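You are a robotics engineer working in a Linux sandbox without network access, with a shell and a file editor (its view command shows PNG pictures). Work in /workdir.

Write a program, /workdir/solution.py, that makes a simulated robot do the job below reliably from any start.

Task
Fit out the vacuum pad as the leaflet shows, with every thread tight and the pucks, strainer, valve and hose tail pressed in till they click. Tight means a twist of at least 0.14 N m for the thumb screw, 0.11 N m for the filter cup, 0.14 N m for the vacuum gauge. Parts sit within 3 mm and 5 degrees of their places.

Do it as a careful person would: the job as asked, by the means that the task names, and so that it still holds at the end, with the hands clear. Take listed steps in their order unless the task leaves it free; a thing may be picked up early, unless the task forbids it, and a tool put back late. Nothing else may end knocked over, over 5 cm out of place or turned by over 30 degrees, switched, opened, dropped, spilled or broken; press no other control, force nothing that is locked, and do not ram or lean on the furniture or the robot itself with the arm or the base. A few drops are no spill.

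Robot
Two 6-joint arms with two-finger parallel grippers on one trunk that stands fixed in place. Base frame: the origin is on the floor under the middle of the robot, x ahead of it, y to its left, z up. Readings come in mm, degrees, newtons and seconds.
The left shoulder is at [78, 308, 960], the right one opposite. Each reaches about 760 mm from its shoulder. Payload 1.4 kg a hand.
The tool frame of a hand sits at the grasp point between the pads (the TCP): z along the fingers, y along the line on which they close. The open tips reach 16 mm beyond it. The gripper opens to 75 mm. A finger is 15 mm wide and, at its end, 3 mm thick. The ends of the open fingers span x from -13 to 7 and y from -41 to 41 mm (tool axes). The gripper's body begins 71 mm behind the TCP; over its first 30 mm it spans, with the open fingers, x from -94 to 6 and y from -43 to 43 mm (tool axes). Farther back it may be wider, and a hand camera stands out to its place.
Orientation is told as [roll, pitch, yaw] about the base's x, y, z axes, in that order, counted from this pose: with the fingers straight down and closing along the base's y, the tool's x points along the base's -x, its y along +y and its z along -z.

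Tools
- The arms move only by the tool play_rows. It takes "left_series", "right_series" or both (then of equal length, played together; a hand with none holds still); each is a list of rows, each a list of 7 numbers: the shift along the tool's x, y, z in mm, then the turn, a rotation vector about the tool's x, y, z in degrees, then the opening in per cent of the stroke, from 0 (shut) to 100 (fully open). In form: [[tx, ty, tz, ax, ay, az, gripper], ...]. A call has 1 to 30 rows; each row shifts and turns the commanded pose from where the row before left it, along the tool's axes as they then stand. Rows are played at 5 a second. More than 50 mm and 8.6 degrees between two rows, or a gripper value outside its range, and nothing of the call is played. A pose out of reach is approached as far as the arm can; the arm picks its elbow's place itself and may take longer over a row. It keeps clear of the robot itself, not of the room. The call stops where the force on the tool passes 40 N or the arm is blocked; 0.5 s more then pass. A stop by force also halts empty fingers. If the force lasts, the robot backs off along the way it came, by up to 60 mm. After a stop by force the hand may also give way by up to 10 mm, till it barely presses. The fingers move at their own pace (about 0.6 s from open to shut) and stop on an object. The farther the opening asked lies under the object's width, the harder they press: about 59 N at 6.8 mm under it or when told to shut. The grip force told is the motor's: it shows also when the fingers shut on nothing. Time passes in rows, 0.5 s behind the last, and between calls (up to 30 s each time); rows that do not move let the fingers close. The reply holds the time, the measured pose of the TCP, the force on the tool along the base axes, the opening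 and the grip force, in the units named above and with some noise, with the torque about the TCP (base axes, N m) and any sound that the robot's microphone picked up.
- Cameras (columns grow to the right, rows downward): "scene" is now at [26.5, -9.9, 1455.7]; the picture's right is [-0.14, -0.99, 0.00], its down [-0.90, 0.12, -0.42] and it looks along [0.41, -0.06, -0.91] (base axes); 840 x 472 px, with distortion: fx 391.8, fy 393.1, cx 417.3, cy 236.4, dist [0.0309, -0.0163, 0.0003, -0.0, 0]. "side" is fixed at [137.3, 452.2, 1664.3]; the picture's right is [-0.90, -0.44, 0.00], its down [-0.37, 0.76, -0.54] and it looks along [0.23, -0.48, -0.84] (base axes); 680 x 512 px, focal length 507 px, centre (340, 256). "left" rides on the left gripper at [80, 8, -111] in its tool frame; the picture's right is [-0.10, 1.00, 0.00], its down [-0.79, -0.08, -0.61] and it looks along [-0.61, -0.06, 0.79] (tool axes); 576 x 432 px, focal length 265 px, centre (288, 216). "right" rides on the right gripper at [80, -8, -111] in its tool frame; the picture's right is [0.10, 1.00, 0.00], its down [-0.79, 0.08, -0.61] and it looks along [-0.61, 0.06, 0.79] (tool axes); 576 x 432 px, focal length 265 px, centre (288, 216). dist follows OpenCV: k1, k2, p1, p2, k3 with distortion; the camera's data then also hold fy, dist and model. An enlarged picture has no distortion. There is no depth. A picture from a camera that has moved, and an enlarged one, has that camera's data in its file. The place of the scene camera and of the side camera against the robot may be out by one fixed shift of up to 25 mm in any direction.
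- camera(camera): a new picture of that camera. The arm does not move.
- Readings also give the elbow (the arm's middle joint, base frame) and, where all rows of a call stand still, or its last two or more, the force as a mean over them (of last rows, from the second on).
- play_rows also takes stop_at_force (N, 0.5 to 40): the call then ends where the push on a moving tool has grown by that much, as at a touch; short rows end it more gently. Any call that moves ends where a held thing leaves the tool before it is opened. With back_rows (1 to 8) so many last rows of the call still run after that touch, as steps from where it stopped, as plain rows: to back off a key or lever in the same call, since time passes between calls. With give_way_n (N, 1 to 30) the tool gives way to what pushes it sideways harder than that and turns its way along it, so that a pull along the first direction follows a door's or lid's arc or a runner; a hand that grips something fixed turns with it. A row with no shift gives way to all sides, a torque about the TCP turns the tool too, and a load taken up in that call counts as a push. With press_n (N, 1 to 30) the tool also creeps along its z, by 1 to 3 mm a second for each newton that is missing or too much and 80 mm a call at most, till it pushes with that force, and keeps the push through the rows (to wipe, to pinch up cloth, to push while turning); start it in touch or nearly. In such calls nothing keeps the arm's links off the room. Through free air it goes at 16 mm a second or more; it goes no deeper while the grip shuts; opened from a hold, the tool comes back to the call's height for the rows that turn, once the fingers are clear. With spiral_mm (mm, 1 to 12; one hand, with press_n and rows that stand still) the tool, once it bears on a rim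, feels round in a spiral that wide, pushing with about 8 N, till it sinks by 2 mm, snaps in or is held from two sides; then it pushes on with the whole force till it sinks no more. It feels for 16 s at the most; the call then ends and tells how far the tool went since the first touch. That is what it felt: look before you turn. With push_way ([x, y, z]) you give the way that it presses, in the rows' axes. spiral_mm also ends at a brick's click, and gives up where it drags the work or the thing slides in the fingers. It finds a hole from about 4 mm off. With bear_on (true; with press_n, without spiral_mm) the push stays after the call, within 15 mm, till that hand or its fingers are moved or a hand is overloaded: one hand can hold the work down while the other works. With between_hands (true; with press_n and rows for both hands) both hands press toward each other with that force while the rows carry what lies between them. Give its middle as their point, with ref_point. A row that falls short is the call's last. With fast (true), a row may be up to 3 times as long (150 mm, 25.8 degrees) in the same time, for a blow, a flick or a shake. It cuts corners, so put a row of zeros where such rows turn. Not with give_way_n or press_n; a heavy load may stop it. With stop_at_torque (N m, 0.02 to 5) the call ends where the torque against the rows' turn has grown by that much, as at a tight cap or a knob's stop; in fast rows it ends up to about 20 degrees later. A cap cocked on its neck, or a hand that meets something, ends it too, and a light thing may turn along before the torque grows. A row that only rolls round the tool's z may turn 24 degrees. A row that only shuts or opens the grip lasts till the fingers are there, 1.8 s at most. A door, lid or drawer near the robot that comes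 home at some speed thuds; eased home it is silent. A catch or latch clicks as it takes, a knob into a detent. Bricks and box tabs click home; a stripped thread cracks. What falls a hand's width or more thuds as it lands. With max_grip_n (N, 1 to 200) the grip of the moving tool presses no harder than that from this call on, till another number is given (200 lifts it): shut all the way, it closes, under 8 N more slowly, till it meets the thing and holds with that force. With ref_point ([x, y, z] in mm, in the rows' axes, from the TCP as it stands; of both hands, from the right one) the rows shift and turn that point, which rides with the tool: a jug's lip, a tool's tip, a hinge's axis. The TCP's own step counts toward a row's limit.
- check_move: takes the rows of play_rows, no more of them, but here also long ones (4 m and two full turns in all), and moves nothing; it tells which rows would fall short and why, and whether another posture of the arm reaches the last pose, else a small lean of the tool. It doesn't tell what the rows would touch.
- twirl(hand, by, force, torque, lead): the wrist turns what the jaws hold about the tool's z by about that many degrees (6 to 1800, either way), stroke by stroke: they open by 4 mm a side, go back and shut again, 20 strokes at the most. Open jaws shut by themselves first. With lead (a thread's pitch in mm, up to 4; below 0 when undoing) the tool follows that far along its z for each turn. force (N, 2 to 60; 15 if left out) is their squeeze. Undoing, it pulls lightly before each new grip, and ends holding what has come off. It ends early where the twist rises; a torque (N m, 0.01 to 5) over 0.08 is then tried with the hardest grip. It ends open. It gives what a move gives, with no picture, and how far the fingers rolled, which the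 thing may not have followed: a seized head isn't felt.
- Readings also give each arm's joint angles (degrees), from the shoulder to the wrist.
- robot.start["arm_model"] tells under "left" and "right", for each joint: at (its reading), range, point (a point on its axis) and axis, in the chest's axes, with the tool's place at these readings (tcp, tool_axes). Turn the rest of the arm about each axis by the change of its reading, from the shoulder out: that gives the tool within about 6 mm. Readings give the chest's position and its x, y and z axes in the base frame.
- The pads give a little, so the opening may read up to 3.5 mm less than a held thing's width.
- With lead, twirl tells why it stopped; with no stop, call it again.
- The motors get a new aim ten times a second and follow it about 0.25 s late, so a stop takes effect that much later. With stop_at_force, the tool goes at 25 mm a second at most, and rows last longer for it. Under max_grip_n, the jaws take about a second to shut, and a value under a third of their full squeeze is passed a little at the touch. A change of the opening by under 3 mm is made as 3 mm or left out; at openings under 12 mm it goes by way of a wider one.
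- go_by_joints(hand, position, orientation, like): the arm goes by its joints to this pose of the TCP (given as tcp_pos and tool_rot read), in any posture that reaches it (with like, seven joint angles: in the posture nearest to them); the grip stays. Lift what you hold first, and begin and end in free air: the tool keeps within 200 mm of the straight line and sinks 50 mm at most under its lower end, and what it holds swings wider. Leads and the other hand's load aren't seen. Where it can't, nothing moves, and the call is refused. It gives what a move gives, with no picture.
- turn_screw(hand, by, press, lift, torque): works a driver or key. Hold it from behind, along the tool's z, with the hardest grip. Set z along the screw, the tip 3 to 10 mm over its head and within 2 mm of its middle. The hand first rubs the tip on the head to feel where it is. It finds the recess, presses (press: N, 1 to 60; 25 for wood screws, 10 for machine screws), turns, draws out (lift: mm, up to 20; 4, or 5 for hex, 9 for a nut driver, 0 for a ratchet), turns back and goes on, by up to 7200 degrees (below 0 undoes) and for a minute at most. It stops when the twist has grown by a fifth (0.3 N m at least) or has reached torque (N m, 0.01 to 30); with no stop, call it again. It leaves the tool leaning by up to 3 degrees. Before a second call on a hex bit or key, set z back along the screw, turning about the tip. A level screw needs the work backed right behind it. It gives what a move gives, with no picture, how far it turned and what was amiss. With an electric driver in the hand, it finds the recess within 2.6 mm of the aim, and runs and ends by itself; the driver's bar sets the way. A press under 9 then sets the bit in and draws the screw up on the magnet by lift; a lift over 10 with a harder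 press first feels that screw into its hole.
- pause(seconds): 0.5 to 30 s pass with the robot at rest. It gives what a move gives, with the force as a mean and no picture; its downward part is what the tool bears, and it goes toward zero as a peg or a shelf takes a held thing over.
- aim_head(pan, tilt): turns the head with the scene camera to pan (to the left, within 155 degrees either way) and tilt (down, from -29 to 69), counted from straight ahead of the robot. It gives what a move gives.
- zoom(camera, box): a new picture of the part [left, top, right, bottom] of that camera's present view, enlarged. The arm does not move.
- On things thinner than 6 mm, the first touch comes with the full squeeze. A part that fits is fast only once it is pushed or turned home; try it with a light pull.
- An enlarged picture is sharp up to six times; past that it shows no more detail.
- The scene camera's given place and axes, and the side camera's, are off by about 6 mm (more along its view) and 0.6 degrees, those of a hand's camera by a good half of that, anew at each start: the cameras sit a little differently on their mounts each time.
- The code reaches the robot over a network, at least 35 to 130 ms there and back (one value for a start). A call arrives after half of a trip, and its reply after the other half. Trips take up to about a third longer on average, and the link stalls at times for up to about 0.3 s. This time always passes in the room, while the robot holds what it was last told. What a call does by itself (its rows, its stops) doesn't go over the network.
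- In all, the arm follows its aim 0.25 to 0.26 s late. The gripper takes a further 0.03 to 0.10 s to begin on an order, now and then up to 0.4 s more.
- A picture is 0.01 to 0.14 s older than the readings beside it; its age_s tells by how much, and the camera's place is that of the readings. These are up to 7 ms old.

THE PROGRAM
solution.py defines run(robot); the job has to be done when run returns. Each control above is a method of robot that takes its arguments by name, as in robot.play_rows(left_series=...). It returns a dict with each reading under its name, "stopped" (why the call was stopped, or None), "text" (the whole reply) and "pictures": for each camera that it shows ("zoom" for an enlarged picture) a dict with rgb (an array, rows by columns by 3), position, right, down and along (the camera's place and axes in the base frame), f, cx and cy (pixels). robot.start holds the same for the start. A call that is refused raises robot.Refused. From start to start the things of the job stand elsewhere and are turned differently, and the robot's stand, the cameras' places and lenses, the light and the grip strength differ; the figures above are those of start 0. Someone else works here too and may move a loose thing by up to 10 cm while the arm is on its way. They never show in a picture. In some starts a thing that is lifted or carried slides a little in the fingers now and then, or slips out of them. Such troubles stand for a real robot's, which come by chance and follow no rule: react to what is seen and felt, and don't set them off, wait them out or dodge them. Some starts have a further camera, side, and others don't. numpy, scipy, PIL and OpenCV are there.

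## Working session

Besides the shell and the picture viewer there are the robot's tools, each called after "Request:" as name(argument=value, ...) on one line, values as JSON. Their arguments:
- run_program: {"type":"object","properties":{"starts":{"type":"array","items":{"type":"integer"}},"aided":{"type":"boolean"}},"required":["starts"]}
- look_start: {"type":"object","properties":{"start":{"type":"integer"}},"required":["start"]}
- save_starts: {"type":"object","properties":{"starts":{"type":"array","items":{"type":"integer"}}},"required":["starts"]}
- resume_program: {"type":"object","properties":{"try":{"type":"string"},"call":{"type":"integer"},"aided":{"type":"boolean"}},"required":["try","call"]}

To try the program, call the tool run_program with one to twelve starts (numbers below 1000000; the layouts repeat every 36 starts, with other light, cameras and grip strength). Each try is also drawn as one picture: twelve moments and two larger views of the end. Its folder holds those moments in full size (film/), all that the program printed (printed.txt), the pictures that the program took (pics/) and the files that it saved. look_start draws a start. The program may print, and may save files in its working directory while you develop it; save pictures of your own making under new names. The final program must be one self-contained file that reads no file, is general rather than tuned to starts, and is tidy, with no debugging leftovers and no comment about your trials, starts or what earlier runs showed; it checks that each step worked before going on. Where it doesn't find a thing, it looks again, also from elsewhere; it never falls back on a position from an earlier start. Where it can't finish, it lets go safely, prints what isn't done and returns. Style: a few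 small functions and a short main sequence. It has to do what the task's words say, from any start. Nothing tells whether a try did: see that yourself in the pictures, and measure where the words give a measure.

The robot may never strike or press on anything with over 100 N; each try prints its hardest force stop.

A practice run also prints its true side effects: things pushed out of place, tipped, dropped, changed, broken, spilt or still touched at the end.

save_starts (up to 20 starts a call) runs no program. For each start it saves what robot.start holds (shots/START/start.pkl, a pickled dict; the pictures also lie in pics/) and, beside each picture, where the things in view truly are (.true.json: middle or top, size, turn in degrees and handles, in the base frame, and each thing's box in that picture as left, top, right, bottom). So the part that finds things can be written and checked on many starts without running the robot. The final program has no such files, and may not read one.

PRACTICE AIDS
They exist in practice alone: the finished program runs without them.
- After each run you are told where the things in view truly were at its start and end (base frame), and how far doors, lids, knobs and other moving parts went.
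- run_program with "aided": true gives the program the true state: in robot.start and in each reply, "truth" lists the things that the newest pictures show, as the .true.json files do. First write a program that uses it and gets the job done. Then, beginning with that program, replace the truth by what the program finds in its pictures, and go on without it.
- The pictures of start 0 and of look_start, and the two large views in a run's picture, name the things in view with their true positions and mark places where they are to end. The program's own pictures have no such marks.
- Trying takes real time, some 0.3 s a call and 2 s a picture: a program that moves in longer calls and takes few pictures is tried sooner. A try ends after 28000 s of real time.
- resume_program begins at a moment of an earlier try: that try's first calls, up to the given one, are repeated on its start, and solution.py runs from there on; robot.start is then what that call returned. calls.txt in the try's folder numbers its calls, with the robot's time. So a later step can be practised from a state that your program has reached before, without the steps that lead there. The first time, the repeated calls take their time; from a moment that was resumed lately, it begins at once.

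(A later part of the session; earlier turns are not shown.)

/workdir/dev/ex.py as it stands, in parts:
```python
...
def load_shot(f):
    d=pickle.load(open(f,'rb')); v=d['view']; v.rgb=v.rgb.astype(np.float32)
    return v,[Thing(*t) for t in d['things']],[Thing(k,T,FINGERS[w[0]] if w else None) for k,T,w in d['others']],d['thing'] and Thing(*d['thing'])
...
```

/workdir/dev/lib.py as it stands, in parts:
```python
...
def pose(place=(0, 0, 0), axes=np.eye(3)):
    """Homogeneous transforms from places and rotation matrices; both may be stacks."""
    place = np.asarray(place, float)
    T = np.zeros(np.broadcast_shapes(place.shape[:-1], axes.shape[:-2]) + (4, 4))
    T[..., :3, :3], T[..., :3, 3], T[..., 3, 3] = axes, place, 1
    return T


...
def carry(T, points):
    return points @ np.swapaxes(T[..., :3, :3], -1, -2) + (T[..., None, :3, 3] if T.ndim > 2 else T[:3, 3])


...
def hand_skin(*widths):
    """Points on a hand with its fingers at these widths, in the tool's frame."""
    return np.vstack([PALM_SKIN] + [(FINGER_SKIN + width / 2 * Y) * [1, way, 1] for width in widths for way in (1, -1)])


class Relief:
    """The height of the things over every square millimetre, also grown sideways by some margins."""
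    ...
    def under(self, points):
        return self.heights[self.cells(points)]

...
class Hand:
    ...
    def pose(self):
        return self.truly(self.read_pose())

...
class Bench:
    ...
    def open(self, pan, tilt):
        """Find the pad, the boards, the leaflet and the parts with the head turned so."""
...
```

Request:
run_program(starts=[1], aided=true)

```text
start 1: the program ran to its end; ended at 447 s after 311 calls; force stops 0; side effects: none; picture: runs/054_start1/film.png
truly, at the start (base frame, mm): vacuum pad middle [530.0, 110.0, 758.0], turned -90.0 degrees; long seal strip middle [560.0, 480.0, 764.0], turned -90.0 degrees; long seal strip middle [560.0, 436.0, 764.0], turned -90.0 degrees; short seal strip middle [503.0, 408.0, 764.0], turned -94.0 degrees; short seal strip middle [428.0, 266.0, 746.0], turned 92.0 degrees; wooden fence middle [560.0, 300.0, 770.0], turned 0.0 degrees; manifold block middle [560.0, -211.0, 778.0], turned -90.0 degrees; filter cartridge middle [453.0, -142.0, 770.0], turned 97.0 degrees; thumb screw middle [420.0, -200.0, 767.0], turned -90.0 degrees; thumb screw middle [505.0, -321.0, 748.0], turned -82.0 degrees; bronze strainer middle [420.0, -145.0, 758.0], turned -90.0 degrees; support puck middle [397.0, 529.0, 748.0], turned -126.0 degrees; support puck middle [420.0, 465.0, 757.0], turned -179.0 degrees; support puck middle [353.0, 455.0, 748.0], turned 41.0 degrees; support puck middle [569.0, 533.0, 748.0], turned 101.0 degrees; filter cup middle [542.0, -112.0, 778.0], turned 75.0 degrees
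truly, at the end (base frame, mm): vacuum pad middle [404.0, 112.0, 759.0], turned -89.0 degrees; long seal strip middle [560.0, 480.0, 764.0], turned -90.0 degrees; long seal strip middle [560.0, 436.0, 764.0], turned -90.0 degrees; short seal strip middle [503.0, 408.0, 764.0], turned -94.0 degrees; short seal strip middle [428.0, 266.0, 746.0], turned 92.0 degrees; wooden fence middle [560.0, 300.0, 770.0], turned 0.0 degrees; manifold block middle [560.0, -211.0, 778.0], turned -90.0 degrees; filter cartridge middle [453.0, -142.0, 770.0], turned 97.0 degrees; thumb screw middle [420.0, -200.0, 767.0], turned -90.0 degrees; thumb screw middle [505.0, -321.0, 748.0], turned -82.0 degrees; bronze strainer middle [420.0, -145.0, 758.0], turned -90.0 degrees; support puck middle [397.0, 529.0, 748.0], turned -126.0 degrees; support puck middle [420.0, 465.0, 757.0], turned -179.0 degrees; support puck middle [353.0, 455.0, 748.0], turned 41.0 degrees; support puck middle [569.0, 533.0, 748.0], turned 101.0 degrees; filter cup middle [542.0, -112.0, 778.0], turned 75.0 degrees
prep None None 186; cpu 54
```

```bash
cd /workdir; grep "TOUCH\|wrong\|unreach\|ERR" runs/054_start1/log.txt
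```

```text
TOUCH tilt 30 d -30 rear tip corner at [  1.9 -45.    0.9] model lowest over plate 0.15 force 3.1
TOUCH tilt 30 d 10 rear tip corner at [  1.1 -84.8  -3.3] model lowest over plate -0.86 force 2.7
TOUCH tilt 30 d 20 rear tip corner at [  1.3 -94.6  -6.4] model lowest over plate -0.7 force 3.8
TOUCH tilt 30 d 30 rear tip corner at [   1.2 -105.3  -10.3] model lowest over plate -1.56 force 4.9
TOUCH tilt 30 d 40 rear tip corner at [   3.2 -115.7  -13.3] model lowest over plate -3.57 force 3.9
unreachable 30 55
TOUCH tilt 40 d -30 rear tip corner at [  1.8 -46.    2.9] model lowest over plate -8.03 force 2.8
TOUCH tilt 40 d 15 rear tip corner at [  1.8 -89.4   4.1] model lowest over plate -5.51 force 5.1
TOUCH tilt 40 d 30 rear tip corner at [   2.3 -105.3    4.3] model lowest over plate -5.74 force 6.7
TOUCH tilt 20 d -30 rear tip corner at [ -1.1 -44.7   0. ] model lowest over plate -0.67 force 4.5
TOUCH tilt 20 d 10 rear tip corner at [  3.  -85.8  -5.2] model lowest over plate 0.43 force 2.6
TOUCH tilt 20 d 20 rear tip corner at [  1.9 -96.1 -11.5] model lowest over plate -0.08 force 3.6
TOUCH tilt 20 d 30 rear tip corner at [   1.7 -104.4  -16.2] model lowest over plate -0.86 force 3.4
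unreachable 0 4
unreachable 0 10
```

```bash
cd /workdir; cat > dev/st3.py <<'EOF'
import sys,glob; sys.path.insert(0,'/workdir/dev')
from ex import *
for n in 56,68,92,120:
    f=glob.glob('/workdir/runs/051_start1/sh/%03d_*.pkl'%n)[0]
    v,things,others,_=load_shot(f); pad,t=things
    P=inv(pad.T); fing=[o for o in others if o.kind=='finger']; tool=fing[0].T@pose(-8.75*Y)
    z=(P@t.T)[2,3]
    print(n,'strainer',(P@t.T)[:3,3],'tip',carry(P@tool,np.array([[-6,0,16],[6,0,16.]]))-z*Z,'back dir',(P@tool)[:3,:3]@-X)
    for o in others:
        if o.kind in('puck','screw','manifold'): print('   ',o.kind,(P@o.T)[:3,3],end='')
    rel=Relief([pad]+[o for o in others if o.kind in('puck','screw','manifold')],pad.T[2,3]-37)
    pts=carry(pose(-z*Z)@tool,hand_skin(17.5)); c=pts[:,2]-rel.under(pts)[:,3]; k=np.argsort(c)[:3]
    print('\n  seated clearance',c[k],carry(P,pts[k]))
EOF
OMP_NUM_THREADS=1 python3 dev/st3.py; awk '/===== 7 strainer/{n++} n>=1' runs/051_start1/log.txt | grep -c "sank"; grep -n "heard" runs/051_start1/log.txt
```

```text
56 strainer [-0.6  1.9 12.3] tip [[-1.4  0.5  0.5]
 [ 3.5  9.7  6.4]] back dir [-0.4 -0.8 -0.5]
    manifold [   0.7 -108.8  -17.5]    screw [  40.6 -145.   -11.6]    screw [ -39.4 -144.7  -11.5]    puck [38. 27.  0.]    puck [ 38. -27.   0.]    puck [-38.  27.   0.]    puck [-38. -27.   0.]
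  seated clearance [-0.1 -0.1 -0.1] [[ 9.1 -4.7 -0.1]
 [ 6.4 -3.3 -0.1]
 [-9.   5.  -0.1]]
68 strainer [ 0.8  0.1 11.3] tip [[ 0.9  0.1 -0.6]
 [ 6.1  9.1  5.4]] back dir [-0.4 -0.8 -0.5]
    manifold [   0.7 -108.8  -17.5]    screw [  40.6 -145.   -11.6]    screw [ -39.4 -144.7  -11.5]    puck [38. 27. -0.]    puck [ 38. -27.   0.]    puck [-38.  27.  -0.]    puck [-38. -27.   0.]
  seated clearance [-1.3 -1.3 -1.3] [[ -31.3 -118.    11.2]
 [ -31.3 -118.    11.2]
 [  -9.1    6.2   -1.3]]
92 strainer [-0.2 -1.7 13.1] tip [[-1.  -3.3 -1. ]
 [ 4.2  5.8  4.9]] back dir [-0.4 -0.8 -0.5]
    manifold [   0.7 -108.8  -17.5]    screw [  40.6 -145.   -11.6]    screw [ -39.4 -144.7  -11.5]    puck [38. 27.  0.]    puck [ 38. -27.   0.]    puck [-38.  27.   0.]    puck [-38. -27.   0.]
  seated clearance [-1.7 -1.7 -1.6] [[-11.    3.   -1.7]
 [ -8.4   1.5  -1.7]
 [  6.7  -7.3  -1.6]]
120 strainer [-1.6  1.1 10. ] tip [[-2.6 -0.7 -0.1]
 [ 2.6  8.3  5.9]] back dir [-0.4 -0.7 -0.5]
    manifold [   0.7 -108.8  -17.5]    screw [  40.6 -145.   -11.6]    screw [ -39.4 -144.7  -11.5]    puck [38. 27. -0.]    puck [ 38. -27.   0.]    puck [-38.  27.  -0.]    puck [-38. -27.   0.]
  seated clearance [-2.  -2.  -0.8] [[ -35.6 -118.6   10.5]
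 [ -35.6 -118.6   10.5]
 [   7.7   -6.2   -0.8]]
0
222:   << heard: snap
258:   << heard: snap
333:   << heard: snap
384:   << heard: snap
```

View /workdir/runs/051_start1/film.png

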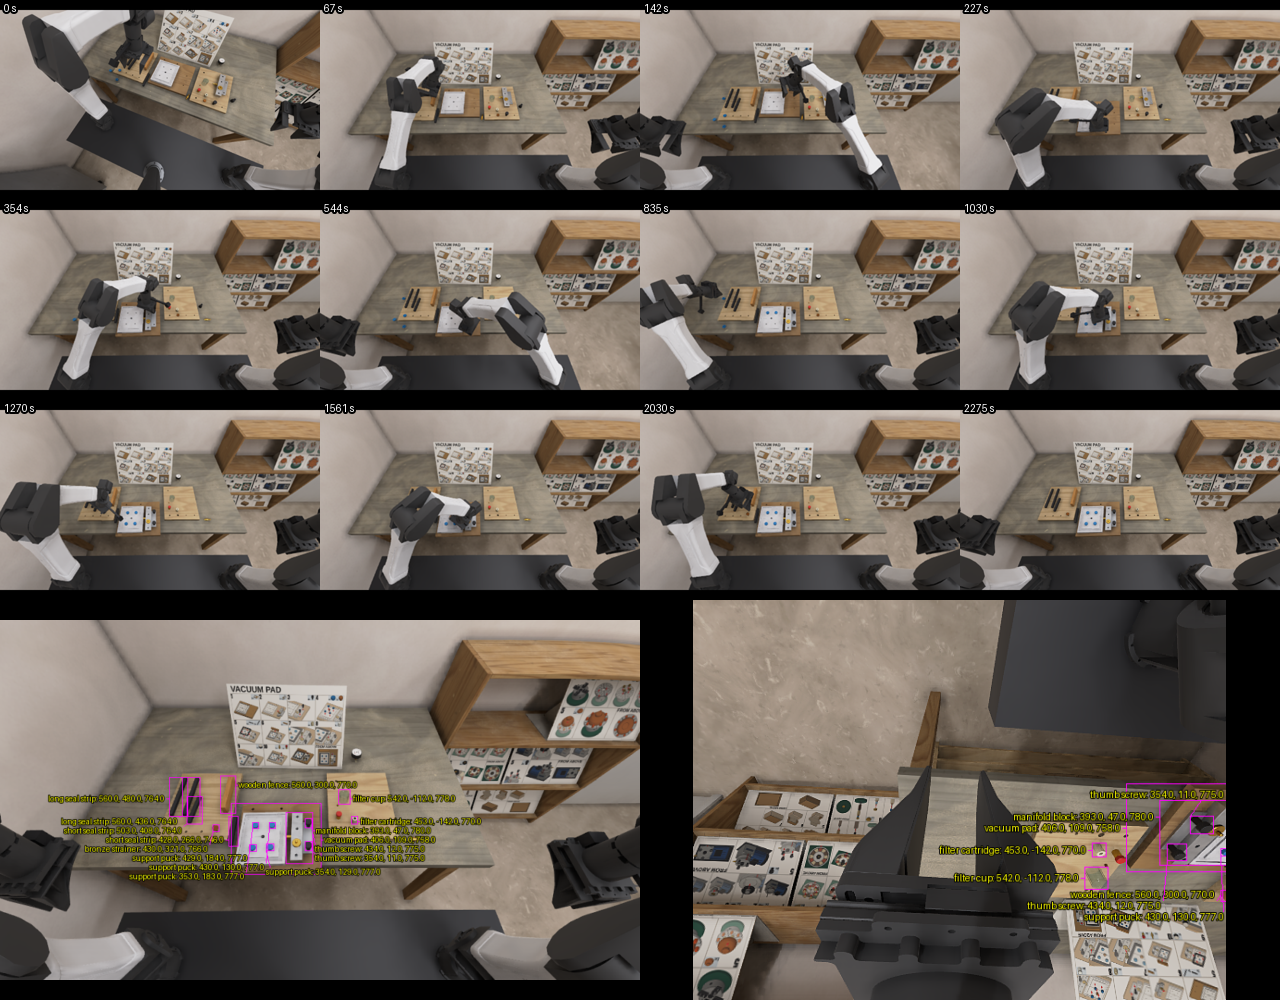

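```bash
cd /workdir; awk '/===== sabotage nudge/{n++} /sabotage spill/{n=0} n>=1' runs/051_start20/log.txt | grep -v "settle\|work\|poke\|anchor\|TRUE\| lay " | head -60 | cut -c1-150; python3 - <<'EOF'
import re,glob
for f in sorted(glob.glob('/workdir/runs/04[5-9]*/log.txt')+glob.glob('/workdir/runs/051*/log.txt')):
    kind=None;L=open(f).read().split('\n')
    for i,l in enumerate(L):
        if l.startswith('take '): kind=l.split()[1]
        m=re.match(r' held (\S+) \[(.*)\]',l)
        if m:
            v=list(map(float,m[2].split())); a=sum(x*x for x in v[3:])**.5
            if a>3.5:
                nxt=next((x for x in L[i:] if x.startswith(('TROUBLE','  sank','set down','=====')) ),''); n=0
                for x in L[i:]:
                    if x is nxt or x==nxt: break
                    n+=x.startswith('  peck')
                print(f[14:-8],kind,m[1],round(a),n,nxt[:40])
EOF
```

```text
===== sabotage nudge
nudged [0.8, 1.4, -0.9]
TRUTH nudge [([-0.0, 61.0, 2.0], 0), ([1.0, -76.0, 6.0], 80), ([-75.0, 1.0, 2.0], 0), ([75.0, 2.0, 2.0], 0)]
===== review 2169.5
measure long strip 0.83 [ 0.4  0.3  0.8  0.8 -0.5  0.4]
   #130 measure
measure long strip 0.28 [-1.3  3.3 -0.3  0.   0.1  0.1]
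   #131 measure
measure long strip 0.29 [ 2.7  3.8 -0.3 -0.1  0.  -0. ]
   #132 measure
measure short strip 0.9 [-1.6 -2.2  0.4  0.2 -0.1 -0. ]
   #133 measure
stands short strip [1.  0.2 1.2]
measure short strip 0.88 [-1.5  0.1  0.1  0.3 -0.   0. ]
   #134 measure
measure short strip 0.9 [ 0.2  0.1  0.5 -0.3 -0.1 -0. ]
   #135 measure
measure fence 0.88 [-0.2  0.2  0.4  0.  -0.3  0.2]
   #136 measure
===== 9 long strip 2248.2
found long strip 0.8 [363.6 -36.6  43.2] 5.08
   #137 survey
 rest/free 0.55 0.63 11.74 [ 2.9 -6.3  9.5]
   #138 inspect
 seen long strip 0.55 4.98 [-2.1  3.  -1.4] 1.67
TROUBLE the long strip is not where it was 2272.1
found long strip 0.88 [333.5 125.8   6.1] 0.11
   #139 survey
 rest/free 0.57 0.81 10.31 [-0.4 -7.6 -9.4]
   #140 inspect
 seen long strip 0.57 4.39 [-1.4  3.1  0. ] 0.11
TROUBLE the long strip is not where it was 2298.8
found long strip 0.75 [332.9 125.7   6. ] 0.22
   #141 survey
 rest/free 0.57 0.87 9.32 [ -3.4  -8.1 -11.9]
   #142 inspect
 seen long strip 0.57 4.39 [ 2.3  2.4 -0. ] 0.27
TROUBLE the long strip is not where it was 2326.8
found long strip 0.68 [363.6 -36.6  43.2] 5.1
   #143 survey
TROUBLE no long strip is to be seen 2405.8
found long strip 0.68 [363.6 -36.6  43.2] 5.07
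   #144 survey
 rest/free 0.68 0.71 13.27 [ 0.7 -3.3  4.9]
   #145 inspect
 seen long strip 0.68 5.4 [-1.   3.6 -0. ] 17.1
take long strip right 12.02 11.34 tilt 17.1 12 19
   #146 hover
 seen long strip 0.67 6.26 [-0.9  0.1  0. ] 16.88
 grip 11.6 [-0.6  1.2 -1.7 -0.5 -0.5 -0.3]
 lifted 9.72 [0.2, -0.4, -1.0]
 strip width 11.6 12
 held 0.68 [0.3 0.3 0.1 0.  0.  0.1]
set down 29.87 [ 436.8 -329.9  783.2] tilt 60.0 150.0
 rest/free 0.85 0.86 0.87 [-0.1 -0.1  0.3]
   #147 inspect
 seen long strip 0.85 6.51 [-4.  -2.1  0.4] 0.49
take long strip right 3.7 3.21 tilt 0.49 12 28
   #148 hover
 seen long strip 0.83 6.61 [-0.6 -0.8  0. ] 1.06
047_start23 puck 0.81 10 2   sank [ 0.6  0.9  2.5  0.  -0.3  0.1] 2
047_start6 puck 0.87 10 0 set down 15.28 [ 427.2 -441.   793.1] ti
047_start9 puck 0.79 17 21   sank [ 0.6  0.1  5.   0.3 -1.   0.2] 3
047_start9 puck 0.79 25 5   sank [ 0.6  0.1  5.   0.3 -1.   0.2] 3
047_start9 puck 0.83 34 1   sank [ 0.6  0.1  5.   0.3 -1.   0.2] 3
047_start9 valve 0.49 33 24 TROUBLE the valve does not find its hole
049_start10 puck 0.61 5 0 set down 17.77 [407.2 135.1 788.5] tilt 
049_start10 puck 0.76 26 2   sank [-0.8  1.4  4.5  0.1  0.1  0. ] 2
049_start10 puck 0.8 17 2   sank [-0.8  1.4  4.5  0.1  0.1  0. ] 2
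049_start10 puck 0.77 17 8 TROUBLE the puck lies badly in the finge
049_start10 puck 0.75 17 0 set down 15.3 [407.4 135.4 787.3] tilt 1
049_start10 puck 0.76 18 19   sank [-0.2 -0.   5.8  0.3  0.2  0.1] 3
049_start10 puck 0.81 34 19   sank [-0.2 -0.   5.8  0.3  0.2  0.1] 3
049_start10 puck 0.77 10 15   sank [-0.2 -0.   5.8  0.3  0.2  0.1] 3
049_start10 puck 0.71 17 24 TROUBLE the puck does not find its hole 
049_start10 fence 0.66 5 8   sank [-0.8 -0.9  8.2 -0.3  0.4  1. ] 1
051_start1 puck 0.84 9 1   sank [ 0.  -0.4  1.8 -0.1 -0.   0.1] 3
051_start1 strainer 0.79 10 24 TROUBLE the strainer does not find its h
051_start18 long 0.85 5 0 ===== review 2423.8
051_start19 puck 0.78 11 23   sank [-1.3  1.5  3.3 -0.2 -0.6  0.1] 3
```

```bash
cd /workdir; ls; ls src dev | head -100; wc -l src/*
```

```text
build.py
dev
lst.py
mont.py
pics
runs
sh.py
shots
solution.py
src
start0
dev:
__pycache__
a1.py
a2.py
cal.pkl
cal2.pkl
cal_1.0.pkl
cal_1.0.pkl2
cal_2.2.pkl
cal_2.2.pkl2
ck
conv.py
cu.py
dbg.py
dims.py
ed.py
ex.py
ex_old.py
fg.py
final.py
fp.py
hr.py
kin.py
lf.py
lib.py
ls.py
p1.py
p2.py
p3.py
p4.py
p_a.py
p_b.py
p_c.py
p_d.py
pk.py
probe.py
q1.py
q2.py
q3.py
q4.py
roll1.py
roll2.py
roll3.py
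src_ctx10
src_ctx11
src_ctx2
src_ctx4
src_ctx5
src_ctx6
src_ctx7
src_ctx8
src_ctx9
st1.py
st2.py
st3.py
sv0.pkl
sv1.pkl
sv10.pkl
sv11.pkl
sv2.pkl
sv3.pkl
sv4.pkl
sv5.pkl
sv6.pkl
sv7.pkl
sv8.pkl
sv9.pkl
t1.py
t10.py
t2.py
t3.py
t4.py
t5.py
t6.py
t7.py
t8.py
t9.py
truth.txt
u1.py
u2.py
u3.py
u4.py
u5.py
u6.py
u7.py
u8.py
u9.py
v1.py
v2.py
v3.py
v4.py
vis.py
w1.py
w2.py
w3.py
w4.py
w5.py
x1.py
x2.py
y1.py
   131 src/a_geometry.py
   256 src/b_shapes.py
   233 src/c_vision.py
   183 src/d_survey.py
   255 src/e_arm.py
   218 src/f_plan.py
   262 src/g_bench.py
   546 src/h_skills.py
   125 src/i_main.py
  2209 total
```

```bash
cd /workdir; cat src/a_geometry.py src/b_shapes.py
```

```text
import collections
import contextlib
import functools
import itertools
import re

import cv2
import numpy as np
from numpy.linalg import inv, norm
from scipy.linalg import block_diag
from scipy.optimize import least_squares
from scipy.spatial import ConvexHull
from scipy.spatial.transform import Rotation


class Trouble(Exception):
    """A step did not go as planned."""


class Misfit(Trouble):
    """A part does not sit on its seat, while all else is as it was."""


class OutOfReach(Trouble):
    """A move broke off at the arm's limits."""


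def note(*words):  # DEBUG
    print(*[round(float(w), 2) if isinstance(w, (float, np.floating)) else w for w in words], file=LOG[0], flush=True)  # DEBUG
LOG = [None]; PROBE = [lambda *a: None]  # DEBUG
def shot(*args, **options): SHOT[0](*args, **options)  # DEBUG
SHOT = [lambda *args, **options: None]  # DEBUG
# ---------------------------------------------------------------- geometry (mm, degrees)

X, Y, Z = np.eye(3)
DOWN = np.diag([-1.0, 1, -1])


def unit(v):
    return v / np.maximum(norm(v, axis=-1, keepdims=True), 1e-9)


def pose(place=(0, 0, 0), axes=np.eye(3)):
    """Homogeneous transforms from places and rotation matrices; both may be stacks."""
    place = np.asarray(place, float)
    T = np.zeros(np.broadcast_shapes(place.shape[:-1], axes.shape[:-2]) + (4, 4))
    T[..., :3, :3], T[..., :3, 3], T[..., 3, 3] = axes, place, 1
    return T


def turn(axis, angle=1.0):
    """Rotation by angle * |axis| degrees about the axis."""
    vector = np.asarray(angle, float)[..., None] * axis
    axes = Rotation.from_rotvec(vector.reshape(-1, 3), degrees=True).as_matrix()
    return pose(axes=axes.reshape(vector.shape + (3,)))


def rotvec(T):
    return Rotation.from_matrix(T[..., :3, :3]).as_rotvec(degrees=True)


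def step(v):
    """The transform of a shift v[:3] and a rotation vector v[3:]."""
    return pose(v[:3]) @ turn(v[3:])


def gap(A, B):
    """The step that leads from pose A to pose B, in the axes of A."""
    D = inv(A) @ B
    return np.concatenate([D[..., :3, 3], rotvec(D)], -1)


def carry(T, points):
    return points @ np.swapaxes(T[..., :3, :3], -1, -2) + (T[..., None, :3, 3] if T.ndim > 2 else T[:3, 3])


def angle_between(a, b):
    return np.degrees(np.arccos(np.clip((unit(a) * unit(b)).sum(-1), -1, 1)))


def swing(a, b):
    """The shortest rotation that lays direction a on direction b."""
    return turn(unit(np.cross(a, b) + 1e-7 * np.cross(a, [0.6, 0.8, 0.1])), angle_between(a, b))


def about(point, T):
    """T applied about a point instead of the origin."""
    return pose(point) @ T @ pose(-np.asarray(point, float))


def ease(share):
    return (1 - np.cos(np.pi * share)) / 2


# ---------------------------------------------------------------- arm kinematics

SIDES = {"left": -1, "right": 1}
SHOULDER, UPPER, FORE, CRANK, WRIST, TOOL = 20, 264, 245, 60, 74, np.array([44, 0, 166.4])
LOWEST, HIGHEST = np.array([-148, -88, 22, -88, 2, -118]), np.array([173, 118, 175, 88, 178, 118])


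def arm_base(side):
    return np.array([60.0, -300 * side, 960])


def forward(side, q):
    """Tool poses for joint angles q[..., 6]."""
    q = np.moveaxis(q, -1, 0)
    return (pose(arm_base(side)) @ turn(Z, side * q[0]) @ pose(SHOULDER * X) @ turn(Y, q[1]) @ pose(UPPER * Z)
            @ turn(Y, q[2]) @ pose([-CRANK, 0, FORE]) @ turn(Y, q[3]) @ pose(WRIST * Z)
            @ turn(X, side * (q[4] - 90)) @ turn(Z, side * q[5]) @ pose(TOOL))


def inverse(side, T, offsets=0):
    """Elbow-up joint angles for tool poses, and their margin to the joint limits (below 0: out of reach)."""
    wrist = T[..., :3, 3] - T[..., :3, :3] @ TOOL - arm_base(side)
    heading = np.arctan2(wrist[..., 1], wrist[..., 0])
    M = (turn(Z, -np.degrees(heading)) @ T)[..., :3, :3]
    pitch = np.arctan2(M[..., 0, 2], M[..., 2, 2]) % (2 * np.pi)
    out = np.hypot(wrist[..., 0], wrist[..., 1]) - SHOULDER - WRIST * np.sin(pitch)
    up, fore = wrist[..., 2] - WRIST * np.cos(pitch), np.hypot(FORE, CRANK)
    stretch = (out ** 2 + up ** 2 - UPPER ** 2 - fore ** 2) / (2 * UPPER * fore)
    bend = np.arccos(np.clip(stretch, -1, 1))
    lean = np.arctan2(out, up) - np.arctan2(fore * np.sin(bend), UPPER + fore * np.cos(bend))
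    elbow = bend + np.arctan2(CRANK, FORE)
    q = np.degrees(np.stack([side * heading, lean, elbow, pitch - lean - elbow,
                             np.pi / 2 - side * np.arcsin(np.clip(M[..., 1, 2], -1, 1)),
                             side * np.arctan2(M[..., 1, 0], M[..., 1, 1])], -1)) - offsets
    return q, np.minimum(q - LOWEST, HIGHEST - q).min(-1) - 100 * np.maximum(stretch - 1, 0)


# ---------------------------------------------------------------- shapes of the things

def box(material, xs, ys, zs):
    return material, np.array(list(itertools.product(xs, ys, zs)), float)


def lathe(material, profile, at=np.eye(4), sides=32):
    """A convex piece turned about z from a profile of (radius, height) pairs."""
    around = turn(Z, np.arange(sides) * 360 / sides)[:, :3, 0]
    return material, carry(at, np.vstack([r * around + z * Z for r, z in profile]))


def drum(material, radius, low, high, chamfer=0.0, **options):
    profile = [(radius - chamfer, low), (radius, low + chamfer), (radius, high - chamfer), (radius - chamfer, high)]
    return lathe(material, sorted(set(profile)), **options)


def hole(material, x, y, z, radius):
    """A round mark on a level face; it runs clockwise, as the material lies outside."""
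    return material, np.array([x, y, z]) + radius * turn(Z, np.arange(20) * -18)[:, :3, 0]


def frame(material, x, y, z, way):
    """A rectangular mark on a level face, with the material inside (way 1) or outside (way -1)."""
    return material, np.array([[x, y, z], [-x, y, z], [-x, -y, z], [x, -y, z]], float)[::way]


def skin(corners, spacing):
    """Points spread over the surface of a convex piece."""
    points = []
    for triangle in corners[ConvexHull(corners).simplices]:
        n = int(norm(triangle - np.roll(triangle, 1, 0), axis=1).max() / spacing) + 1
        points += [np.array([i, j, n - i - j]) / n @ triangle for i in range(n + 1) for j in range(n + 1 - i)]
    points = np.vstack([corners, points])
    return points[np.unique(np.rint(points / spacing * 1.3), axis=0, return_index=True)[1]]


class Shape:
    """A rigid body made of convex pieces, with samples along its edges and marks."""

    def __init__(self, pieces, marks=(), spacing=1.5):
        self.pieces, self.planes, edges = pieces, [], []
        for material, corners in pieces:
            hull = ConvexHull(corners)
            self.planes.append(np.unique(hull.equations.round(5), axis=0))
            for face, others in enumerate(hull.neighbors):
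                for k, other in enumerate(others):
                    a, b = hull.equations[[face, other], :3]
                    if face < other and a @ b < 0.9999:
                        edges.append((material, *corners[np.delete(hull.simplices[face], k)], a, b, a + b))
        for material, line in marks:
            edges += [(material, p, q, Z, Z, np.cross(q - p, Z)) for p, q in zip(line, np.roll(line, -1, 0))]
        material, start, end, face_a, face_b, outward = (np.array(column) for column in zip(*edges))
        length = norm(end - start, axis=1)
        count = np.ceil(length / spacing).astype(int)
        edge, part = np.repeat(np.arange(len(count)), count), np.concatenate([(np.arange(n) + 0.5) / n for n in count])
        self.points = start[edge] + (end - start)[edge] * part[:, None]
        self.material, self.length = material[edge], (length / count)[edge]
        self.tangent, self.outward = unit(end - start)[edge], unit(outward)[edge]
        self.face_a, self.face_b = face_a[edge], face_b[edge]
        bend = (self.face_a * self.face_b).sum(1)
        self.drawn = (bend < 0.3) | (bend > 0.9999)
        self.rim = ~self.drawn & (bend < 0.75) & (np.maximum(abs(self.face_a[:, 2]), abs(self.face_b[:, 2])) > 0.99)
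        self.holes = np.reshape([line.mean(0) for _, line in marks if len(line) > 4], (-1, 3))
        self.corners = np.vstack([corners for _, corners in pieces])
        self.middle = (self.corners.min(0) + self.corners.max(0)) / 2
        self.radius = norm(self.corners - self.middle, axis=1).max()
        self.skin = np.vstack([skin(corners, 5 * spacing) for _, corners in pieces])

    def blocks(self, points, eye):
        """Which of the points this shape hides from the eye (both in its own frame)."""
        hidden, ray = np.zeros(len(points), bool), eye - points
        for (material, _), planes in zip(self.pieces, self.planes):
            if material != "clear":
                height, climb = points @ planes[:, :3].T + planes[:, 3] + 0.06, ray @ planes[:, :3].T
                cross = -height / np.where(climb == 0, 1e-9, climb)
                hidden |= np.where(climb < 0, cross, 0).max(1, initial=0) < np.where(climb < 0, 0.7, cross).min(1)
        return hidden


class Thing:
    def __init__(self, kind, T, shape=None):
        self.kind, self.T, self.shape = kind, T, shape or SHAPES[kind]
        self.score = self.quality = self.shown = 0  # how well it matched a picture, and how much of its outline showed
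        self.threaded = False  # whether it has been turned into a thread

    def middle(self):
        return carry(self.T, self.shape.middle)

    def hides(self, points, eye):
        back = inv(self.T)
        return self.shape.blocks(carry(back, points), carry(back, eye))

    def outline(self, eye, others=(), rims=False):
        """Indices of the edge samples that show from the eye, with or without the soft rims of round faces."""
        shape, own_eye = self.shape, carry(inv(self.T), eye)
        a, b = (((own_eye - shape.points) * face).sum(1) > 0 for face in (shape.face_a, shape.face_b))
        index = np.flatnonzero((a != b) | (a & b & shape.drawn) | (rims & shape.rim & (a & b | (shape.material == "clear"))))
        index = index[~shape.blocks(shape.points[index], own_eye)]
        for other in others:
            index = index[~other.hides(carry(self.T, shape.points[index]), eye)]
        return index


PUCK_HOLES = list(itertools.product((38, -38), (27, -27)))
BOARD = box("pine", (-140, 140), (-115, 115), (0, 18))
PLATE = box("metal", (-89.3, 89.3), (-74.7, 74.7), (-17, 0))
SIDEWAYS = pose([0, 0, 8.5]) @ turn(X, -90)
SHAPES = {
    "pad": Shape([PLATE, box("wood", (-106, 134), (-183, 87), (-37, -17))],
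                 [frame("metal", 81.6, 66.6, 0, -1), frame("metal", 68.4, 53.4, 0, 1), hole("metal", 0, 0, 0, 6)]
                 + [hole("metal", x, y, 0, 3.3) for x, y in PUCK_HOLES]
                 + [hole("wood", 114, y, -17, 4.5) for y in (-50, 50)]
                 + [hole("wood", x, -145, -17, 3) for x in (-40, 40)], spacing=3),
    "plate": Shape([PLATE], spacing=8),
    "left board": Shape([BOARD], [hole("pine", -110, y, 18, 3.6) for y in (75, 25, -25, -75)]
                        + [hole("pine", x, -90, 18, 4.6) for x in (-20, 80)], spacing=4),
    "right board": Shape([BOARD, drum("beech", 3.5, 18, 29, at=pose([-11, 81, 0]), sides=8)],
                         [hole("pine", -110, y, 18, r) for y, r in ((80, 4.6), (25, 6.2), (-30, 3.3), (-85, 3.3))]
                         + [hole("pine", x, 80, 18, 4.6) for x in (-60, 100)], spacing=4),
    "leaflet": Shape([("paper", carry(turn(Y, 29), box("paper", (0, 2), (-217, 217), (0, 302))[1])),
                      box("paper", (15, 190), (-217, 217), (0, 3))], spacing=8),
    "manifold": Shape([box("metal", (-82, 82), (-18, 18), (0, 24)), box("metal", (-55, 55), (-48, -18), (0, 6)),
                       drum("brass", 14, 24, 30, 0.8, at=pose(-28 * X)), drum("brass", 3.5, 30, 41, 0.8, at=pose(-28 * X)),
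                       drum("brass", 7, 18, 34, at=SIDEWAYS, sides=6), drum("brass", 2.5, 34, 46, 0.6, at=SIDEWAYS)],
                      [hole("metal", x, 0, 24, 4.6) for x in (-67, 22, 66.5)] + [hole("metal", x, -36, 6, 3.8) for x in (-40, 40)],
                      spacing=2.5),
    "screw": Shape([drum("black", 11, 20, 32, 0.8), drum("black", 6.5, 0, 20), drum("steel", 2.5, -14, 0, 0.6)]),
    "puck": Shape([drum("blue", 10, 0, 8, 0.8), drum("blue", 3, -9, 0, 0.6)]),
    "strainer": Shape([drum("bronze", 9.5, 0, 8, 0.8), drum("bronze", 5.5, -8, 0, 0.6)]),
    "long strip": Shape([box("black", (-81, 81), (-5.7, 5.7), (-6.1, 6.1))], spacing=2),
    "short strip": Shape([box("black", (-53, 53), (-5.7, 5.7), (-6.1, 6.1))], spacing=2),
    "fence": Shape([box("beech", (-70, 70), (-7.6, 7.6), (0, 35.6))]
                   + [drum("beech", 4, -12, 0, 0.6, at=pose(x * X)) for x in (-50, 50)], spacing=2),
    "cartridge": Shape([drum("cream", 9, 0, 24, 0.5)], [hole("cream", 0, 0, 24, 4)]),
    "cup": Shape([drum("clear", 18, 0, 36.8, 0.5), drum("clear", 18, 36.8, 40, 0.5)]),
    "gauge": Shape([drum("black", 21, 11, 30, 1.8), drum("brass", 7, 0, 11, sides=6), drum("brass", 4, -11, 0, 0.6)],
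                   [hole("black", 0, 0, 30, 19.2), ("paper", hole("paper", 0, 0, 30, 19.2)[1][::-1])]),
    "hose tail": Shape([drum("brass", 7.5, 0, 14, 0.8), drum("brass", 4.2, 14, 32.5, 0.8), drum("brass", 4, -11, 0, 0.6)]),
    "valve": Shape([drum("red", 10, 18, 28, 1.2), drum("brass", 8, 0, 18, 0.6), drum("brass", 4, -11, 0, 0.6)]),
}

# how many there are, what gives them away, the size of such a patch, the quality of a sure match, tilts at which they lie
Part = collections.namedtuple("Part", "count clues patch sure rests")
PARTS = {
    "manifold": Part(1, ["brass"], 14, 0.62, []),
    "fence": Part(1, ["beech"], 30, 0.72, []),
    "puck": Part(4, ["blue"], 10, 0.7, [51, 90]),
    "valve": Part(1, ["red"], 8, 0.55, [80, 90]),
    "long strip": Part(2, ["black"], 10, 0.8, []),
    "short strip": Part(2, ["black"], 10, 0.76, []),
    "gauge": Part(1, ["whiter", "black"], 30, 0.52, [54, 90]),
    "screw": Part(2, ["black"], 14, 0.62, [78, 90]),
    "strainer": Part(1, ["bronze"], 10, 0.72, [64, 90]),
    "hose tail": Part(1, ["brass"], 8, 0.62, [75, 90, 105]),
    "cartridge": Part(1, ["whiter"], 12, 0.6, [90]),
    "cup": Part(1, ["greener"], 30, 0.5, [90]),
}
WEIGHTS = {"manifold": 4.6}  # newtons

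FINGER = [(16, -6, 3), (-12, -32, 7), (-42, -60, 17), (-58, -103, 22), (-71, -103, 22)]  # z, back edge, thickness


def finger_pieces(way, swell):
    rings = [box("dark", (back - swell, 6 + swell), (-way * swell / 2, way * (thick + swell)), (z,))[1] for z, back, thick in FINGER]
    return [("dark", np.vstack(pair)) for pair in zip(rings, rings[1:])]


FINGERS = {way: Shape(finger_pieces(way, 1.2), spacing=20) for way in (1, -1)}
PALM = [box("dark", (-106, 12), (-49, 49), (-121, -65)), box("dark", (-81, -7), (-38, 38), (-206, -109)),
        box("dark", (0, 108), (-30, 30), (-148, -100))]
FINGER_SKIN = np.vstack([skin(corners + [0, 0, extra], spacing)
                         for (_, corners), spacing, extra in zip(finger_pieces(1, 0), (6, 16, 30, 40), (0.7, 2, 5, 5))])
PALM_SKIN = np.vstack([skin(corners, 36) for _, corners in PALM])


def hand_skin(*widths):
    """Points on a hand with its fingers at these widths, in the tool's frame."""
    return np.vstack([PALM_SKIN] + [(FINGER_SKIN + width / 2 * Y) * [1, way, 1] for width in widths for way in (1, -1)])


class Relief:
    """The height of the things over every square millimetre, also grown sideways by some margins."""

    CORNER, SIZE, MARGINS = np.array([0, -800]), np.array([1000, 1600]), (0, 1, 2, 4, 7)

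    def __init__(self, things, table):
        self.table, height = table, np.full(self.SIZE, table, np.float32)
        height[:165] = 905  # the robot's stand
        self.holes = np.vstack([carry(thing.T, thing.shape.holes) for thing in things])
        for thing in things:
            for (_, corners), planes in zip(thing.shape.pieces, thing.shape.planes):
                corners = carry(thing.T, corners)[:, :2] - self.CORNER
                (x0, y0), (x1, y1) = np.clip([corners.min(0), corners.max(0) + 1], 0, self.SIZE).astype(int)
                planes = planes @ inv(thing.T)
                cells = np.mgrid[x0:x1, y0:y1].transpose(1, 2, 0) + self.CORNER
                rising = planes[:, 2] > -1e-3
                levels = -(cells @ planes[:, :2].T + planes[:, 3]) / np.where(rising, planes[:, 2].clip(1e-3), planes[:, 2])
                top, bottom = levels[..., rising].min(-1), levels[..., ~rising].max(-1)
                if thing.kind == "pad":
                    x, y, z = np.moveaxis(carry(inv(thing.T), np.dstack([cells, top])), -1, 0)
                    top -= 5 * (z > -1) * (abs(np.maximum(abs(x) - 75, abs(y) - 60)) < 6.6)  # the groove
                height[x0:x1, y0:y1] = np.maximum(height[x0:x1, y0:y1], np.where(top > bottom, top, 0))
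        discs = [cv2.getStructuringElement(cv2.MORPH_ELLIPSE, (2 * r + 1,) * 2) for r in self.MARGINS]
        self.heights = np.stack([cv2.dilate(height, disc) for disc in discs], -1)
        self.floor = cv2.erode(height, discs[2])

    def cells(self, points):
        return tuple(np.moveaxis(np.clip(np.rint(points[..., :2]).astype(int) - self.CORNER, 0, self.SIZE - 1), -1, 0))

    def under(self, points):
        return self.heights[self.cells(points)]

    def depth(self, points):
        """How deep points lie in the things, not counting those that just graze a side."""
        return self.floor[self.cells(points)] - points[..., 2]

    def rest(self, thing):
        """The pose in which a thing comes to rest when it is let down from about its present one."""
        T, points = thing.T, thing.shape.points[::2]
        if T[2, 2] > 0.9 and points[:, 2].min() < -8:
            near_hole = norm(carry(T, points)[:, None, :2] - self.holes[:, :2], axis=2).min(1) < 9
            points = points[(points[:, 2] > -0.1) | ~near_hole]
        for reach in 4, 2, 0.7, 0.3:
            tilts = np.mgrid[-3:4, -3:4, :1].reshape(3, -1).T * reach
            poses = about(carry(T, thing.shape.middle), turn(tilts)) @ T
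            lifts = self.depth(carry(poses, points)).max(1)
            best = (lifts + 0.04 * norm(tilts, axis=1)).argmin()
            T = pose(lifts[best] * Z) @ poses[best]
        return T

    def sink(self, poses, points, eye):
        """The poses, each moved along the eye's line of sight to the lowest place that is free for its points."""
        placed = carry(poses, points)
        rays = placed.mean(1) - eye
        heights = self.table + np.array([0, 6, 12, 18, 20, 28, 37, 50])[:, None] - placed[..., 2].min(1)
        shifts = rays * (heights / rays[:, 2])[..., None]
        buried = (self.depth(placed + shifts[:, :, None]) > 1.5).mean(-1)
        return pose(shifts[np.maximum(buried, 0.06).argmin(0), np.arange(len(poses))]) @ poses

    def bears(self, poses, points):
        """Whether, in each pose, the points rest on something on all sides of their middle."""
        placed = carry(poses, points)
        touching = placed[..., 2] < self.under(placed)[..., 3] + 4
        spans = (placed - placed.mean(1, keepdims=True)) @ turn(Z, np.arange(0, 360, 30))[:, :3, 0].T
        return ((spans > -8) & touching[..., None]).any(1).all(1)

    def room(self, poses, points):
        """For each pose, how many of the margins its points keep; 0 is a collision."""
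        kept = []
        for chunk in np.array_split(poses, len(poses) // 500 + 1):
            placed = carry(chunk, points)
            kept.append((placed[..., 2:] > self.under(placed)).all(1).sum(1))
        return np.concatenate(kept)
```

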